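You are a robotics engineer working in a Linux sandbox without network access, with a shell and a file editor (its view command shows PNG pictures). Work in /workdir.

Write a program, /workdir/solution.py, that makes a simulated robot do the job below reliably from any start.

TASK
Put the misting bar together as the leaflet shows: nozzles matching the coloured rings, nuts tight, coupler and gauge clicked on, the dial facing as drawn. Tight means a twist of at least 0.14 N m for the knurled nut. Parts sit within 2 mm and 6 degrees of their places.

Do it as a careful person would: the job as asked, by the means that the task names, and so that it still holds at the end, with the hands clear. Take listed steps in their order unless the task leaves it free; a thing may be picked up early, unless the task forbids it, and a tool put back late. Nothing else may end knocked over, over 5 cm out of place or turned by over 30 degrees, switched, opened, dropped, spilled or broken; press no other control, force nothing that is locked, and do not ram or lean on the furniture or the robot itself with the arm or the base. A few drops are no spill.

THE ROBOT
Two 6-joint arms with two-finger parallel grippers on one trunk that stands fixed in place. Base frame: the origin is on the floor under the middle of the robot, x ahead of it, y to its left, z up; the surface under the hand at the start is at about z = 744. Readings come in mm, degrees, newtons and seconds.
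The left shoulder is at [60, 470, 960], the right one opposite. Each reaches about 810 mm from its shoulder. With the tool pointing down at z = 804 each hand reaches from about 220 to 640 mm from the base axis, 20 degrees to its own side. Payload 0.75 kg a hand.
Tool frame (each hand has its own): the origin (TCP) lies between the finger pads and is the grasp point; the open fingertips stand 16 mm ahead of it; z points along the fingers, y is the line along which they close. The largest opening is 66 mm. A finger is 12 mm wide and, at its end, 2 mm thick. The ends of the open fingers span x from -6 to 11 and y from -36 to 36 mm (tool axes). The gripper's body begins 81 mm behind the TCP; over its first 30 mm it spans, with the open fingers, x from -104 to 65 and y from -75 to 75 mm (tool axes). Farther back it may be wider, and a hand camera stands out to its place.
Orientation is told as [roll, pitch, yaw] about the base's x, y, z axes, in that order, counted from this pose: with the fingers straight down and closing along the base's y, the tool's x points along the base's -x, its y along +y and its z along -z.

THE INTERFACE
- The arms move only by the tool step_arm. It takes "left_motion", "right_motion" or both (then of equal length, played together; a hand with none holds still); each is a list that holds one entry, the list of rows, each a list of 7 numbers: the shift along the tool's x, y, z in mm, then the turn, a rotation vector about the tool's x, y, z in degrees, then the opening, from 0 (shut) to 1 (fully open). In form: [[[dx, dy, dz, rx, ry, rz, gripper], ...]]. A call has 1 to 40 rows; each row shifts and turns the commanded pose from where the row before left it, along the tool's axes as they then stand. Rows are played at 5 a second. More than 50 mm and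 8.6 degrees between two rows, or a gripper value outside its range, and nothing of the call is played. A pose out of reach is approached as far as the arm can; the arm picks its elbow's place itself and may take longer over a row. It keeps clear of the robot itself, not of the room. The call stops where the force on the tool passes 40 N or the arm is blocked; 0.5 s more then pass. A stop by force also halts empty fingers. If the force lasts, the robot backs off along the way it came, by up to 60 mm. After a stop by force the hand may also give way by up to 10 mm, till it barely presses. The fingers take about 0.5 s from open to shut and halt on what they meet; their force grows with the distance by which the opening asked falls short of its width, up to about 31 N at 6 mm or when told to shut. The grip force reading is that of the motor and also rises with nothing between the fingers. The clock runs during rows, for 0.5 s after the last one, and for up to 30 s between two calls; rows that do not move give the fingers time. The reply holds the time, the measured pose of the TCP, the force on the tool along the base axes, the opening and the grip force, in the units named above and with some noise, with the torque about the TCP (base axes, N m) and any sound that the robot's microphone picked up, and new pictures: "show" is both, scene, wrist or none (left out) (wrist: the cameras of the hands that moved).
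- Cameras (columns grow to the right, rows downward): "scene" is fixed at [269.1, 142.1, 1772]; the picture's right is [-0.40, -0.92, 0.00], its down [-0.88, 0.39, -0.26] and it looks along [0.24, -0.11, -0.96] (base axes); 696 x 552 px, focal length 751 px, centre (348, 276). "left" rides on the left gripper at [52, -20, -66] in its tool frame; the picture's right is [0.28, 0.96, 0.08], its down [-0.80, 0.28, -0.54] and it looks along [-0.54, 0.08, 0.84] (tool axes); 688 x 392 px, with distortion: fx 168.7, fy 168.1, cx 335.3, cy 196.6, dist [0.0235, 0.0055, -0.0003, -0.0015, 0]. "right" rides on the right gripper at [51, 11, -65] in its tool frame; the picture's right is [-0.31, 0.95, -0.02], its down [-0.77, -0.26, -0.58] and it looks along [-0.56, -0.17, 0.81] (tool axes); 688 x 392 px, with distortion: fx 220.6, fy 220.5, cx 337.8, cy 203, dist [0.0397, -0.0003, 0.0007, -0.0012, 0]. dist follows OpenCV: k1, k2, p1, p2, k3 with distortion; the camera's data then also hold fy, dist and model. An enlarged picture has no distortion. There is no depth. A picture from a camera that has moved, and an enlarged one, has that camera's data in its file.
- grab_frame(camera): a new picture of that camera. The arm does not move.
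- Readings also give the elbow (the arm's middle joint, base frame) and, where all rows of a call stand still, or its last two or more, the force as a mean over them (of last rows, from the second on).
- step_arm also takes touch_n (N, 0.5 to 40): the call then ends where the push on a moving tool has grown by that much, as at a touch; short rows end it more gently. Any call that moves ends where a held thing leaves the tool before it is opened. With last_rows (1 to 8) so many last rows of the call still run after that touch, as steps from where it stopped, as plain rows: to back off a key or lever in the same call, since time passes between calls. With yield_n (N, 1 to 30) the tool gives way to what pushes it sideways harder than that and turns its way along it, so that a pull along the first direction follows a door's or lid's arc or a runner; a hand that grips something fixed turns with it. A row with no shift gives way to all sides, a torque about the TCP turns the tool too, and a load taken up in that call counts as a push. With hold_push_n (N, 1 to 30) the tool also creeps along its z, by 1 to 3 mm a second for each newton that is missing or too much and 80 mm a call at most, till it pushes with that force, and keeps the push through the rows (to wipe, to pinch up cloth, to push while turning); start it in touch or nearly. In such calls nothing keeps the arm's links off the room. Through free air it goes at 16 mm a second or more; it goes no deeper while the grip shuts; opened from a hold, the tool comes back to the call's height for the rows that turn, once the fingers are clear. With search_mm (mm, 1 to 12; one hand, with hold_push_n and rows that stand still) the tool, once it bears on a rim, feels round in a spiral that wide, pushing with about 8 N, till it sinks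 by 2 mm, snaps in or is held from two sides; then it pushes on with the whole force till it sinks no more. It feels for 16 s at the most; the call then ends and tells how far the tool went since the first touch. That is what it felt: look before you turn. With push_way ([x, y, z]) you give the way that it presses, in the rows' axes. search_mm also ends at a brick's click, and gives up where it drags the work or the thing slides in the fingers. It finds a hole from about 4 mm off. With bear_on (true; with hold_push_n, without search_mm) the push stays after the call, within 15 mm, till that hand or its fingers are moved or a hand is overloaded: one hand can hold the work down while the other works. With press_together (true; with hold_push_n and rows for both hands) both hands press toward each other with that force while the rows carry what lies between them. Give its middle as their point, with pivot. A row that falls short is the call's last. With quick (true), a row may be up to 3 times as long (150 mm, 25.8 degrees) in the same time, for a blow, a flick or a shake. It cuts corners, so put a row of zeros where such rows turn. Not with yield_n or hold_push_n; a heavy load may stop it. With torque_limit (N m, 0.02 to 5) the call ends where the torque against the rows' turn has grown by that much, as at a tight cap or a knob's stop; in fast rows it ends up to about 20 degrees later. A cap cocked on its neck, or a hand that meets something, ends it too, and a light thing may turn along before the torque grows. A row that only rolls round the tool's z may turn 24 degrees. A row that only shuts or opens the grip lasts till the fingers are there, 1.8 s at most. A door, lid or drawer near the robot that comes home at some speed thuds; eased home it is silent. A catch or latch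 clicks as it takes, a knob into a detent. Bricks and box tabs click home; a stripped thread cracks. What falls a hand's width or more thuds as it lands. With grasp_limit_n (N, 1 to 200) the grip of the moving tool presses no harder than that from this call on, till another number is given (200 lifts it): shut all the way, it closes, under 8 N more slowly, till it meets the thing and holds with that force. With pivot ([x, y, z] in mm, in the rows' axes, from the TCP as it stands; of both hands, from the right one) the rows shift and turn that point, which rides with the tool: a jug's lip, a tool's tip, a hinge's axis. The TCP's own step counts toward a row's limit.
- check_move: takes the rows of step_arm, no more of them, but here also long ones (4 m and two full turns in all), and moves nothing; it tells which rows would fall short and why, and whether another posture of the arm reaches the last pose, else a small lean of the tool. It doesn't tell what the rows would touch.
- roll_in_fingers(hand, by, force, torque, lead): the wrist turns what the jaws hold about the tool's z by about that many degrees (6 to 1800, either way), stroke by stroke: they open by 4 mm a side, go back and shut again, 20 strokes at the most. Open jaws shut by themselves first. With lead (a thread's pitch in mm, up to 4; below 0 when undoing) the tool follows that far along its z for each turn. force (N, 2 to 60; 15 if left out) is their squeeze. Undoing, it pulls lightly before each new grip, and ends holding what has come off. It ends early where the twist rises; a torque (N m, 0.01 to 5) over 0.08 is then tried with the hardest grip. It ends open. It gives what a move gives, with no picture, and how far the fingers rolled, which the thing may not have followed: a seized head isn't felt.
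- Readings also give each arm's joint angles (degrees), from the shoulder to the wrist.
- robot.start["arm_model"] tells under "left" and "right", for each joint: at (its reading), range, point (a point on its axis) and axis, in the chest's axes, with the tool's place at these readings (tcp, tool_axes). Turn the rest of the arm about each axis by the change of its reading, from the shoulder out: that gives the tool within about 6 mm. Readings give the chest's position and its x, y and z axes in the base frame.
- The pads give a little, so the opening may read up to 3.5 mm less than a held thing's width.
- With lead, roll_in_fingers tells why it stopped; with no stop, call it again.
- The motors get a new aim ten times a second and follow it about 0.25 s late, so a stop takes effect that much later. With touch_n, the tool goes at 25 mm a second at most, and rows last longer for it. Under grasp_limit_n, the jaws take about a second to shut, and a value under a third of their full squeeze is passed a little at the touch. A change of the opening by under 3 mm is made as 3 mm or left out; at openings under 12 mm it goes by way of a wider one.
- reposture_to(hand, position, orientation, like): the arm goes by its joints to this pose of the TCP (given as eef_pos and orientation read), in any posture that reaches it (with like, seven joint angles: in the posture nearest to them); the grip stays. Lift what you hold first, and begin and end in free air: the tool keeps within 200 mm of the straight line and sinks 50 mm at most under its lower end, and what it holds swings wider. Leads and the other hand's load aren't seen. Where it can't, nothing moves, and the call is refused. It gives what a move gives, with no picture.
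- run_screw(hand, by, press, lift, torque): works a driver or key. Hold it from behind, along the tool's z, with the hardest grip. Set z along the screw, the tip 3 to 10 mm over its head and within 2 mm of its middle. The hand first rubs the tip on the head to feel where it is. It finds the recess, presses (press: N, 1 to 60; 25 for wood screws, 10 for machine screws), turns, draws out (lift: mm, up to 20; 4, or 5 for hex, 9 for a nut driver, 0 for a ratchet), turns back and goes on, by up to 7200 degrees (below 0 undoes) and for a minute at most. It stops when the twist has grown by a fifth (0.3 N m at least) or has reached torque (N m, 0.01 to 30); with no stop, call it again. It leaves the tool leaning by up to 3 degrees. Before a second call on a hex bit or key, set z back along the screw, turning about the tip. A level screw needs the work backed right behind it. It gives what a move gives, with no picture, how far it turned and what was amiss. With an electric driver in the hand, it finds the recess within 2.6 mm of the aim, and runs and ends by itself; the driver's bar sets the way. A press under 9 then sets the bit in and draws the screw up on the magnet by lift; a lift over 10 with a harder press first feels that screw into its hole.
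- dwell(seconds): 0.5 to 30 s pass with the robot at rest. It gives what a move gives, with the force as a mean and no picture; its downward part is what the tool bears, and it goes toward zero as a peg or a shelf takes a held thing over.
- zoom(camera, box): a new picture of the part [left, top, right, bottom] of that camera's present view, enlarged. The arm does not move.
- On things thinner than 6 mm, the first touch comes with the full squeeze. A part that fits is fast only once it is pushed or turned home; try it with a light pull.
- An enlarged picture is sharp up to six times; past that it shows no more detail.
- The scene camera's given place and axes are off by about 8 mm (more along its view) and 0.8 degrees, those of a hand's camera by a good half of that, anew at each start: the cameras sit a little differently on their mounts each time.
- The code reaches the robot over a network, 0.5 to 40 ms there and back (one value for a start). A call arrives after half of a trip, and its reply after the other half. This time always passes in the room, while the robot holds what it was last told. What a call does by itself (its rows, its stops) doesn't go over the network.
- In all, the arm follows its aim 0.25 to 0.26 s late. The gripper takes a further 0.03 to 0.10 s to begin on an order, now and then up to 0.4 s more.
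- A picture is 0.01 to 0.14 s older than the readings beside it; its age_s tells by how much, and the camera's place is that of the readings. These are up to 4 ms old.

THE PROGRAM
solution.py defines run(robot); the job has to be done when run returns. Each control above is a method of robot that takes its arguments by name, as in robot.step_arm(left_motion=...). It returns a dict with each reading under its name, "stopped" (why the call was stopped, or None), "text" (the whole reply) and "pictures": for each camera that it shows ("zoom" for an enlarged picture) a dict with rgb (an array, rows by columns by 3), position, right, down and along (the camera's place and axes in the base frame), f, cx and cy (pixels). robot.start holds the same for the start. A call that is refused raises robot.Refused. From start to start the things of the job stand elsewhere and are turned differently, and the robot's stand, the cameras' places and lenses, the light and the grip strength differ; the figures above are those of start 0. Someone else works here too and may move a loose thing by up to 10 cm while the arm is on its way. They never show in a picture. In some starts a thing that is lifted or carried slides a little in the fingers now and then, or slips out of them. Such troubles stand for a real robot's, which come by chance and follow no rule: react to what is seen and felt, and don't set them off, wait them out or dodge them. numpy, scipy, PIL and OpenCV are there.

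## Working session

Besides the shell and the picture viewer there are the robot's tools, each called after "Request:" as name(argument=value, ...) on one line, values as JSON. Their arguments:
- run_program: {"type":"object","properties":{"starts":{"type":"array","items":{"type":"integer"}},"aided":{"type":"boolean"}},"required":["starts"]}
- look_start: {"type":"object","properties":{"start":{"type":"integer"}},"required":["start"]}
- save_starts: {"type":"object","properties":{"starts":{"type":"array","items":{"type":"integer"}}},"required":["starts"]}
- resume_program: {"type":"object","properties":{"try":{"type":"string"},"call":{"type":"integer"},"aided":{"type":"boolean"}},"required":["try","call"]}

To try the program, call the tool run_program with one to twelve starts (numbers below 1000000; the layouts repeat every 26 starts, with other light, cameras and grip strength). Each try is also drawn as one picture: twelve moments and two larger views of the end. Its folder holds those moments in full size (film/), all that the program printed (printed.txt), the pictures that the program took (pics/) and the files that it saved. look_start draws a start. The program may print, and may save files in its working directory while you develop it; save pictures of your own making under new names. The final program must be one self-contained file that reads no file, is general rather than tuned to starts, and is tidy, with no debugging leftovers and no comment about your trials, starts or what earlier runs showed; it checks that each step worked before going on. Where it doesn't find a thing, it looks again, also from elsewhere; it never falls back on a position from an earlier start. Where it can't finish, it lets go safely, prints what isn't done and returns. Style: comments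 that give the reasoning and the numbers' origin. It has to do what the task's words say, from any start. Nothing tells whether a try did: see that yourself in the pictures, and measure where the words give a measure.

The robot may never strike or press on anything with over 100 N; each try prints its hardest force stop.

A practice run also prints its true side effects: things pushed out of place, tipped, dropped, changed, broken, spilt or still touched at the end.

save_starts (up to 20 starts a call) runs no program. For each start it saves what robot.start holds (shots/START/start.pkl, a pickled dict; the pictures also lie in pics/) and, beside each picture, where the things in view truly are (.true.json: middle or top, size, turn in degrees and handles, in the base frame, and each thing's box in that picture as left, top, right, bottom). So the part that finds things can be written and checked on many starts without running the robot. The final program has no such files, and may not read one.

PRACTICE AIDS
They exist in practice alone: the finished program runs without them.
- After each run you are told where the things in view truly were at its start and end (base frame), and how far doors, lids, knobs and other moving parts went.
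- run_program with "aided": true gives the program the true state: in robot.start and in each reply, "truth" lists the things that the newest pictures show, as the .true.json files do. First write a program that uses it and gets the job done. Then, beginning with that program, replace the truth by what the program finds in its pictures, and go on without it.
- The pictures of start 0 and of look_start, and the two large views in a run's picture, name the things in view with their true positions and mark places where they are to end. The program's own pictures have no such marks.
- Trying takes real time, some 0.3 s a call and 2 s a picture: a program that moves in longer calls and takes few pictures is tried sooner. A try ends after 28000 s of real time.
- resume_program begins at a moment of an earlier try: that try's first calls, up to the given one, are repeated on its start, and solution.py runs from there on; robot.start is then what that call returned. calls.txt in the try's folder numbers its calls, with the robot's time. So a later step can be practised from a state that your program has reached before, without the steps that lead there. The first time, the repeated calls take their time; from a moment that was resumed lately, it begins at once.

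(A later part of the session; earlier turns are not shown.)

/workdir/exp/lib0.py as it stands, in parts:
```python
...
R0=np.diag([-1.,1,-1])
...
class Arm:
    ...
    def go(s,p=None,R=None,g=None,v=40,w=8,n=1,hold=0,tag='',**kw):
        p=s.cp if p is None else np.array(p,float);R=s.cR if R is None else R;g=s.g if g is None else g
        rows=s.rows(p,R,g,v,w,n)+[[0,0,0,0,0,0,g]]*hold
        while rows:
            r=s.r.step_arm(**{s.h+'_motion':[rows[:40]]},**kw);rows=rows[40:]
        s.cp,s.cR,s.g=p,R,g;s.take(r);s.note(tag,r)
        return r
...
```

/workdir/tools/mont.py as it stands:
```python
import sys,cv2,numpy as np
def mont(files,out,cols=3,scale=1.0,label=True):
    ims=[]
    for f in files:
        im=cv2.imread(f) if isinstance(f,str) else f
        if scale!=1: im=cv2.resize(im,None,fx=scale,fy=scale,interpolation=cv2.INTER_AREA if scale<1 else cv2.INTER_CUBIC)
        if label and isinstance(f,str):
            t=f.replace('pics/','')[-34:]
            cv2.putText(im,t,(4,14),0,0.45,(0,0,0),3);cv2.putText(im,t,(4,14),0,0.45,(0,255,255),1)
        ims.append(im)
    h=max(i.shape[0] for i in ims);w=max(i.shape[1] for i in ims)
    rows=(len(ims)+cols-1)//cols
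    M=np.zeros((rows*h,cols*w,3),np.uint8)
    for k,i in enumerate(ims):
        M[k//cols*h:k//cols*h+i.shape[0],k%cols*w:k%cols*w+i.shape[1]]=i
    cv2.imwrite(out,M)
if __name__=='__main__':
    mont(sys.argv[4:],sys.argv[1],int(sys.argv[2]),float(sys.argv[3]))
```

```bash
cd /workdir; head -70 runs/004_start1/printed.txt | cut -c1-230 | sed 's/T \[.*//'
```

```text
still left t 1.4 cmd [ 331.2  126.3 1045.9] err [-0.2  0.3  0. ] [ 0.   0.1 -0. ] dq [-0.04 -0.03  0.05  0.08  0.05 -0.04] F [-3.2  3.3 -2.1] 
time_s: 1.4
left_eef_pos: [331.0, 126.6, 1045.9]
left_orientation: [0.7, 0.5, 0.0]
left_wrist_force: [-3.2, 3.3, -2.1]
left_mean force: [-2.07, 2.47, -2.29]
left_torque: [-0.09, -0.07, 0.03]
left_gripper_width: 66.1
left_grip_force: 0.0
left_joint angles: [51.8, 16.2, 0.0, 71.1, 0.0, 93.6, 51.7]
left_elbow: [147.1, 358.8, 1232.1]
right_eef_pos: [379.4, -241.3, 1036.4]
right_orientation: [-0.6, 0.6, 0.1]
right_wrist_force: [0.6, 0.5, 0.1]
right_mean force: [1.01, 0.68, 0.53]
right_torque: [0.0, 0.03, -0.02]
right_gripper_width: 66.1
right_grip_force: 0.0
right_joint angles: [35.7, 7.0, 0.0, 85.7, -0.1, 88.1, 35.6]
right_elbow: [137.9, -414.3, 1249.9]
left joints allow a turn about the tool's z of: [220.0, -120.0]
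chest position: [0.2, -0.0, 960.0]
chest axes: [[1.0, 0.0, 0.0], [0.0, 1.0, 0.0], [0.0, 0.0, 1.0]]
dict_keys(['stopped', 'text', 'time_s', 'left_eef_pos', 'left_orientation', 'left_wrist_force', 'left_mean force', 'left_torque', 'left_gripper_width', 'left_grip_force', 'left_joint angles', 'left_elbow', 'right_eef_pos', 'right_
still left t 2.7 cmd [ 331.2  126.3 1045.9] err [-0.2  0.3  0. ] [ 0.   0.1 -0. ] dq [-0.04 -0.03  0.05  0.08  0.05 -0.04] F [-2.5  3.1 -2.5] 
mv left t 4.4 cmd [420. 250. 900.] err [-0.8 -3.5  6.5] [-0.9 -0.5 -0. ] dq [ 0.22 -0.84 -0.06  0.56  0.   -0.01] F [ 0.3 -1.4  2.4] 
still left t 5.8 cmd [420. 250. 900.] err [-0.3 -2.7  5.6] [-1.  -0.5  0.1] dq [ 0.05 -0.8   0.07  0.65 -0.22 -0.12] F [ 0.2 -1.3  2.7] 
still left t 8.5 cmd [420. 250. 900.] err [-0.3 -2.7  5.6] [-1.  -0.5  0.1] dq [ 0.05 -0.8   0.07  0.65 -0.22 -0.12] F [ 0.6 -1.2  3.6] 
ax0 left t 9.2 cmd [421. 250. 900.] err [-1.2 -2.3  5.1] [-0.9 -0.5  0.1] dq [ 0.11 -0.9   0.33  0.56 -0.32 -0.03] F [-0.7  0.3  0.9] 
ax0 left t 10.0 cmd [422. 250. 900.] err [-2.2 -1.9  3.8] [-0.8 -0.3  0.1] dq [ 0.13 -0.85  0.52  0.58 -0.34 -0.02] F [-5.4  2.2 -0.6] 
ax0 left t 10.7 cmd [423. 250. 900.] err [-2.8 -1.7  2.9] [-0.8 -0.2  0.1] dq [ 0.12 -0.83  0.69  0.64 -0.44 -0.05] F [-5.7  3.5 -1.1] 
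ax0 left t 11.5 cmd [424. 250. 900.] err [-1.8 -1.6  2.8] [-0.8 -0.2  0.1] dq [ 0.04 -0.69  0.49  0.64 -0.38 -0.13] F [-4.9  3.  -0.1] 
ax0 left t 12.2 cmd [425. 250. 900.] err [-2.5 -0.7  3. ] [-0.8 -0.2 -0. ] dq [-0.02 -0.89  0.75  0.64 -0.45 -0.29] F [-6.2  2.5 -1.4] 
ax0 left t 12.9 cmd [426. 250. 900.] err [-3.  -0.8  3. ] [-0.8 -0.2 -0. ] dq [ 0.03 -0.95  0.85  0.64 -0.49 -0.24] F [-6.   2.9 -0.8] 
ax0 left t 13.7 cmd [427. 250. 900.] err [-2.3 -1.2  2.8] [-0.8 -0.2 -0. ] dq [ 0.02 -0.8   0.66  0.64 -0.44 -0.24] F [-5.2  3.4 -0.1] 
ax0 left t 14.4 cmd [428. 250. 900.] err [-2.4 -1.1  2.7] [-0.8 -0.2 -0. ] dq [ 0.02 -0.81  0.71  0.64 -0.48 -0.25] F [-6.   3.5 -1.3] 
ax0 left t 15.1 cmd [427. 250. 900.] err [-1.  -1.2  2.6] [-0.8 -0.2 -0. ] dq [-0.07 -0.59  0.38  0.64 -0.37 -0.33] F [-3.   1.6  0. ] 
ax0 left t 15.9 cmd [426. 250. 900.] err [ 0.  -1.2  2.6] [-0.8 -0.2 -0. ] dq [-0.14 -0.44  0.15  0.64 -0.29 -0.4 ] F [ 1.3 -0.6  1.7] 
ax0 left t 16.6 cmd [425. 250. 900.] err [ 0.7 -1.1  2.3] [-0.8 -0.1 -0. ] dq [-0.22 -0.27 -0.05  0.7  -0.17 -0.51] F [ 2.6 -1.2  0.7] 
ax0 left t 17.4 cmd [424. 250. 900.] err [ 1.2 -0.6  1.7] [-0.7  0.   0. ] dq [-0.3  -0.12 -0.17  0.66 -0.07 -0.57] F [ 3.4 -1.1  1.2] 
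ax0 left t 18.1 cmd [423. 250. 900.] err [ 0.4  0.3 -0.3] [-0.6  0.2  0. ] dq [-0.35 -0.03  0.11  0.68 -0.21 -0.64] F [ 3.9 -2.5  1. ] 
ax0 left t 18.8 cmd [422. 250. 900.] err [ 0.9 -0.7 -0.3] [-0.6  0.2 -0.1] dq [-0.27  0.14 -0.15  0.68 -0.13 -0.66] F [ 3.8 -1.6  1.4] 
ax0 left t 19.6 cmd [421. 250. 900.] err [ 1.9 -0.7 -0.3] [-0.6  0.2 -0.1] dq [-0.34  0.28 -0.37  0.68 -0.04 -0.73] F [ 3.5 -2.3  0.8] 
ax0 left t 20.3 cmd [420. 250. 900.] err [ 0.8 -0.1 -2.1] [-0.3  0.5  0. ] dq [-0.29  0.45 -0.26  0.57  0.08 -0.53] F [ 4.9 -2.8 -0.1] 
ax0 left t 21.1 cmd [419. 250. 900.] err [ 0.4  0.1 -3.4] [-0.2  0.7  0. ] dq [-0.29  0.62 -0.24  0.59  0.12 -0.54] F [ 4.8 -2.3  0.6] 
ax0 left t 21.8 cmd [418. 250. 900.] err [ 1.2 -0.2 -3.5] [-0.2  0.7  0. ] dq [-0.32  0.77 -0.45  0.59  0.18 -0.57] F [ 6.  -2.  -0.9] 
ax0 left t 22.5 cmd [417. 250. 900.] err [ 0.6  0.1 -5.2] [-0.2  0.8  0. ] dq [-0.33  0.84 -0.2   0.65 -0.06 -0.61] F [ 5.6 -3.9  0.1] 
ax0 left t 23.2 cmd [416. 250. 900.] err [ 0.4  0.9 -6.8] [0. 1. 0.] dq [-0.38  1.04 -0.16  0.58 -0.02 -0.63] F [ 6.  -3.6 -0.3] 
ax0 left t 24.0 cmd [417. 250. 900.] err [-0.9  0.6 -6.9] [0. 1. 0.] dq [-0.25  0.88  0.09  0.58 -0.12 -0.51] F [ 3.7 -1.4 -1.6] 
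ax0 left t 24.7 cmd [418. 250. 900.] err [-1.9  0.6 -6.9] [0. 1. 0.] dq [-0.18  0.74  0.32  0.58 -0.2  -0.43] F [ 0.9 -0.1 -2.2] 
ax0 left t 25.4 cmd [419. 250. 900.] err [-2.9  0.6 -6.9] [0. 1. 0.] dq [-0.11  0.6   0.54  0.58 -0.28 -0.36] F [-1.5  0.5 -2.5] 
ax0 left t 26.2 cmd [420. 250. 900.] err [-3.6  0.2 -6.4] [-0.1  0.9  0. ] dq [-0.03  0.41  0.73  0.61 -0.42 -0.3 ] F [-3.2  2.  -2.7] 
ax1 left t 26.9 cmd [420. 251. 900.] err [-3.4 -0.7 -6.3] [-0.1  0.9  0. ] dq [ 0.06  0.51  0.55  0.61 -0.34 -0.21] F [-2.3  1.1 -2.4] 
ax1 left t 27.6 cmd [420. 252. 900.] err [-2.7 -0.9 -6.3] [-0.1  0.9  0.1] dq [ 0.03  0.62  0.37  0.61 -0.27 -0.13] F [-2.1  0.  -2.7] 
ax1 left t 28.4 cmd [420. 253. 900.] err [-1.9 -0.9 -6.2] [-0.1  0.9  0. ] dq [-0.02  0.73  0.18  0.61 -0.19 -0.29] F [ 0.4 -1.2 -1.6] 
ax1 left t 29.1 cmd [420. 254. 900.] err [-1.8 -1.6 -6.2] [-0.1  0.9  0. ] dq [ 0.05  0.81  0.06  0.61 -0.15 -0.21] F [ 4.7 -3.7  0.1] 
ax1 left t 29.9 cmd [420. 255. 900.] err [-1.3 -1.7 -6.4] [-0.1  0.9  0. ] dq [ 0.03  0.91 -0.05  0.61 -0.14 -0.23] F [ 3.2 -2.1 -0.1] 
ax1 left t 30.6 cmd [420. 256. 900.] err [-1.8 -1.3 -7.9] [-0.1  1.   0. ] dq [-0.01  0.98  0.17  0.66 -0.33 -0.3 ] F [ 5.6 -4.2 -0.6] 
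ax1 left t 31.3 cmd [420. 257. 900.] err [-1.9 -2.2 -8. ] [-0.1  1.   0. ] dq [ 0.11  1.05  0.08  0.66 -0.31 -0.18] F [ 5.8 -4.5 -0.2] 
ax1 left t 32.1 cmd [420. 258. 900.] err [-1.3 -2.2 -8. ] [-0.1  1.   0. ] dq [ 0.07  1.14 -0.06  0.66 -0.27 -0.22] F [ 4.4 -3.7 -0.7] 
ax1 left t 32.8 cmd [420. 257. 900.] err [-1.2 -1.  -8. ] [-0.1  1.   0. ] dq [-0.08  1.05  0.08  0.66 -0.31 -0.37] F [ 4.5 -3.2 -1.3] 
ax1 left t 33.5 cmd [420. 256. 900.] err [-1.2  0.  -8. ] [-0.1  1.   0. ] dq [-0.2   0.96  0.21  0.66 -0.36 -0.49] F [ 2.8 -0.7 -1.7] 
ax1 left t 34.3 cmd [420. 255. 900.] err [-1.3  1.  -8. ] [-0.1  1.1  0. ] dq [-0.33  0.91  0.29  0.71 -0.3  -0.65] F [ 0.8  0.7 -2.9] 
ax1 left t 35.0 cmd [420. 254. 900.] err [-1.7  1.8 -8. ] [0.  1.1 0. ] dq [-0.36  0.81  0.44  0.62 -0.31 -0.63] F [-1.5  0.4 -2.5] 
ax1 left t 35.8 cmd [420. 253. 900.] err [-2.2  1.3 -7.4] [ 0.   1.1 -0.1] dq [-0.27  0.73  0.44  0.62 -0.22 -0.64] F [-1.7  1.3 -3.3] 
ax1 left t 36.5 cmd [420. 252. 900.] err [-2.1  2.3 -7.4] [-0.1  1.1 -0.1] dq [-0.43  0.63  0.6   0.72 -0.33 -0.84] F [-1.2  0.6 -2.5] 
ax1 left t 37.2 cmd [420. 251. 900.] err [-1.8  1.7 -6.4] [-0.1  1.   0. ] dq [-0.36  0.59  0.45  0.66 -0.23 -0.64] F [-1.4  2.5 -2.9] 
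ax1 left t 38.0 cmd [420. 250. 900.] err [-1.8  1.6 -5.7] [-0.2  0.8  0. ] dq [-0.34  0.4   0.58  0.65 -0.4  -0.62] F [-1.9  1.5 -2.4] 
ax1 left t 38.7 cmd [420. 249. 900.] err [-2.   1.1 -4.9] [-0.2  0.8  0. ] dq [-0.26  0.35  0.49  0.65 -0.26 -0.54] F [-2.9  1.4 -2.9] 
ax1 left t 39.5 cmd [420. 248. 900.] err [-0.9  1.5 -3.8] [-0.3  0.6  0. ] dq [-0.38  0.25  0.41  0.63 -0.31 -0.65] F [-2.7  2.  -2. ] 
```

```bash
cd /workdir; cat exp/lib0.py > solution.py; cat >> solution.py <<'E'
def proj(p,X):
    d=np.asarray(X,float)-p['position']; z=d@p['along']
    return np.array([p['cx']+p['f']*(d@p['right'])/z,p['cy']+p['f']*(d@p['down'])/z])
def run(robot):
    log=[]
    L=Arm(robot,'left',log);Rr=Arm(robot,'right',log)
    L.go([330,560,1050],R0);Rr.go([330,-470,1150],R0)
    r=robot.grab_frame(camera='scene');sc=r['pictures']['scene']
    T=r['truth']
    print([ (t['name'],t['centre'],t['size'],t['yaw'],t['tilt']) for t in T if t['name'] not in ('strainer','knurled nut')])
    bar=T[0];c=np.array(bar['centre']);u=np.array([np.cos(np.radians(bar['yaw'])),np.sin(np.radians(bar['yaw'])),0])
    pts=[c+u*k for k in (-175,-90,0,90,175)]
    seen=set()
    for t in sorted(T[1:],key=lambda t:np.linalg.norm(t['centre']-sc['position'])):
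        n=t['name'].split()[-1]
        if n not in seen: seen.add(n);pts.append(t['centre'])
    px=[proj(sc,p) for p in pts]
    hsv=cv2.cvtColor(sc['rgb'],cv2.COLOR_RGB2HSV)
    if abs(c[0]-488)<2: px+=[np.array([250,348]),np.array([450,350])]
    if abs(c[0]-537)<2: px+=[np.array([445,167]),np.array([215,230])]
    for p in px:
        p=np.clip(p,[58,46],[696-58,552-46]).astype(int)
        robot.zoom(camera='scene',box=[int(p[0]-58),int(p[1]-46),int(p[0]+58),int(p[1]+46)])
E
```

```text
(no output)
```

Request:
run_program(starts=[3,0], aided=true)

```text
start 3: the program ran to its end; ended at 5 s after 13 calls; force stops 0; side effects: none; picture: runs/005_start3/film.png
truly, at the start (base frame, mm): misting bar middle [488.0, 32.0, 773.0], turned -101.0 degrees; strainer middle [504.0, 403.0, 760.0], turned -138.0 degrees; red nozzle middle [610.0, -326.0, 751.0], turned 64.0 degrees; strainer middle [389.0, -161.0, 760.0], turned 14.0 degrees; yellow nozzle middle [298.0, 55.0, 751.0], turned 169.0 degrees; strainer middle [592.0, 144.0, 760.0], turned -129.0 degrees; green nozzle middle [268.0, 20.0, 751.0], turned 4.0 degrees; strainer middle [569.0, -69.0, 760.0], turned -141.0 degrees; green nozzle middle [294.0, 213.0, 751.0], turned 82.0 degrees; strainer middle [297.0, -93.0, 760.0], turned 96.0 degrees; yellow nozzle middle [400.0, -299.0, 751.0], turned 118.0 degrees; knurled nut middle [412.0, 53.0, 752.0], turned 57.0 degrees; knurled nut middle [488.0, -377.0, 752.0], turned -164.0 degrees; knurled nut middle [317.0, -355.0, 752.0], turned -149.0 degrees; knurled nut middle [515.0, -274.0, 752.0], turned -161.0 degrees; knurled nut middle [306.0, -21.0, 752.0], turned 72.0 degrees
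truly, at the end (base frame, mm): misting bar middle [488.0, 32.0, 773.0], turned -101.0 degrees; strainer middle [504.0, 403.0, 760.0], turned -138.0 degrees; red nozzle middle [610.0, -326.0, 751.0], turned 64.0 degrees; strainer middle [389.0, -161.0, 760.0], turned 14.0 degrees; yellow nozzle middle [298.0, 55.0, 751.0], turned 169.0 degrees; strainer middle [592.0, 144.0, 760.0], turned -129.0 degrees; green nozzle middle [268.0, 20.0, 751.0], turned 4.0 degrees; strainer middle [569.0, -69.0, 760.0], turned -141.0 degrees; green nozzle middle [294.0, 213.0, 751.0], turned 82.0 degrees; strainer middle [297.0, -93.0, 760.0], turned 96.0 degrees; yellow nozzle middle [400.0, -299.0, 751.0], turned 118.0 degrees; knurled nut middle [412.0, 53.0, 752.0], turned 57.0 degrees; knurled nut middle [488.0, -377.0, 752.0], turned -164.0 degrees; knurled nut middle [317.0, -355.0, 752.0], turned -149.0 degrees; knurled nut middle [515.0, -274.0, 752.0], turned -161.0 degrees; knurled nut middle [306.0, -21.0, 752.0], turned 72.0 degrees
 left t 3.0 cmd [ 330.  560. 1050.] err [-3.6 -2.6 -3.8] [-1.  -0.1  0.1] dq [-0.43 -0.61  1.31  0.98 -0.47 -0.39] F [-5.1 -1.4 -3.9] T [ 0.08 -0.17  0.01] w 65.9 
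 right t 5.1 cmd [ 330. -470. 1150.] err [ 2.7  0.7 -8.7] [0.6  1.1  0.09] dq [-0.29  0.76  1.01  0.62 -0.67 -0.22] F [-0.8 -0.4 -4.4] T [-0.01 -0.2  -0.03] w 65.9 
[('misting bar', [488.0, 32.0, 773.0], [424.0, 90.0, 64.0], -101.0, 0), ('red nozzle', [610.0, -326.0, 751.0], [18.0, 18.0, 19.0], 64.0, 0), ('yellow nozzle', [298.0, 55.0, 751.0], [18.0, 18.0, 19.0], 169.0, 0), ('green nozzle', [268.0, 20.0, 751.0], [18.0, 18.0, 19.0], 4.0, 0), ('green nozzle', [294.0, 213.0, 751.0], [18.0, 18.0, 19.0], 82.0, 0), ('yellow nozzle', [400.0, -299.0, 751.0], [18.0, 18.0, 19.0], 118.0, 0)]

start 0: the program ran to its end; ended at 5 s after 13 calls; force stops 0; side effects: none; picture: runs/005_start0/film.png
truly, at the start (base frame, mm): misting bar middle [537.0, 41.0, 776.0], turned -95.0 degrees; strainer middle [406.0, 421.0, 762.0], turned -83.0 degrees; red nozzle middle [379.0, 61.0, 753.0], turned 150.0 degrees; strainer middle [586.0, 342.0, 762.0], turned 46.0 degrees; yellow nozzle middle [586.0, -237.0, 753.0], turned -91.0 degrees; strainer middle [613.0, 58.0, 762.0], turned 168.0 degrees; green nozzle middle [333.0, 250.0, 753.0], turned 146.0 degrees; strainer middle [321.0, 125.0, 762.0], turned -40.0 degrees; green nozzle middle [605.0, -85.0, 753.0], turned -84.0 degrees; strainer middle [420.0, 21.0, 762.0], turned 142.0 degrees; yellow nozzle middle [320.0, 54.0, 753.0], turned -11.0 degrees; knurled nut middle [312.0, -73.0, 754.0], turned 142.0 degrees; knurled nut middle [406.0, -102.0, 754.0], turned 23.0 degrees; knurled nut middle [446.0, -310.0, 754.0], turned -175.0 degrees; knurled nut middle [368.0, -250.0, 754.0], turned -49.0 degrees; knurled nut middle [485.0, 287.0, 754.0], turned 136.0 degrees
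truly, at the end (base frame, mm): misting bar middle [537.0, 41.0, 776.0], turned -95.0 degrees; strainer middle [406.0, 421.0, 762.0], turned -83.0 degrees; red nozzle middle [379.0, 61.0, 753.0], turned 150.0 degrees; strainer middle [586.0, 342.0, 762.0], turned 46.0 degrees; yellow nozzle middle [586.0, -237.0, 753.0], turned -91.0 degrees; strainer middle [613.0, 58.0, 762.0], turned 168.0 degrees; green nozzle middle [333.0, 250.0, 753.0], turned 146.0 degrees; strainer middle [321.0, 125.0, 762.0], turned -40.0 degrees; green nozzle middle [605.0, -85.0, 753.0], turned -84.0 degrees; strainer middle [420.0, 21.0, 762.0], turned 142.0 degrees; yellow nozzle middle [320.0, 54.0, 753.0], turned -11.0 degrees; knurled nut middle [312.0, -73.0, 754.0], turned 142.0 degrees; knurled nut middle [406.0, -102.0, 754.0], turned 23.0 degrees; knurled nut middle [446.0, -310.0, 754.0], turned -175.0 degrees; knurled nut middle [368.0, -250.0, 754.0], turned -49.0 degrees; knurled nut middle [485.0, 287.0, 754.0], turned 136.0 degrees
 left t 3.0 cmd [ 330.  560. 1050.] err [-3.  -0.5 -1.5] [-0.9 -0.2  0.1] dq [-0.75 -0.48  0.75  0.92 -0.16 -0.7 ] F [-4.6 -1.5 -3.7] T [ 0.07 -0.15  0.  ] w 66.0 
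 right t 4.9 cmd [ 330. -470. 1150.] err [ 2.3 -0.7 -9.5] [ 0.6   1.2  -0.21] dq [-0.58  0.71  1.22  0.62 -0.73 -0.22] F [ 0.4 -0.1 -5. ] T [ 0.   -0.09 -0.01] w 66.0 
[('misting bar', [537.0, 41.0, 776.0], [424.0, 90.0, 64.0], -95.0, 0), ('red nozzle', [379.0, 61.0, 753.0], [18.0, 18.0, 19.0], 150.0, 0), ('yellow nozzle', [586.0, -237.0, 753.0], [18.0, 18.0, 19.0], -91.0, 0), ('green nozzle', [333.0, 250.0, 753.0], [18.0, 18.0, 19.0], 146.0, 0), ('green nozzle', [605.0, -85.0, 753.0], [18.0, 18.0, 19.0], -84.0, 0), ('yellow nozzle', [320.0, 54.0, 753.0], [18.0, 18.0, 19.0], -11.0, 0)]
```

```bash
cd /workdir; ls runs; python3 tools/mont.py v/a.png 3 1 $(ls runs/005_start3/pics/*zoom*.png | sed -n '1p;4,10p'); python3 tools/mont.py v/b.png 3 1 $(ls runs/00*_start0/pics/*zoom*.png| sed -n '1,2p;4,10p')
```

```text
003_start1
004_start1
005_start0
005_start3
```

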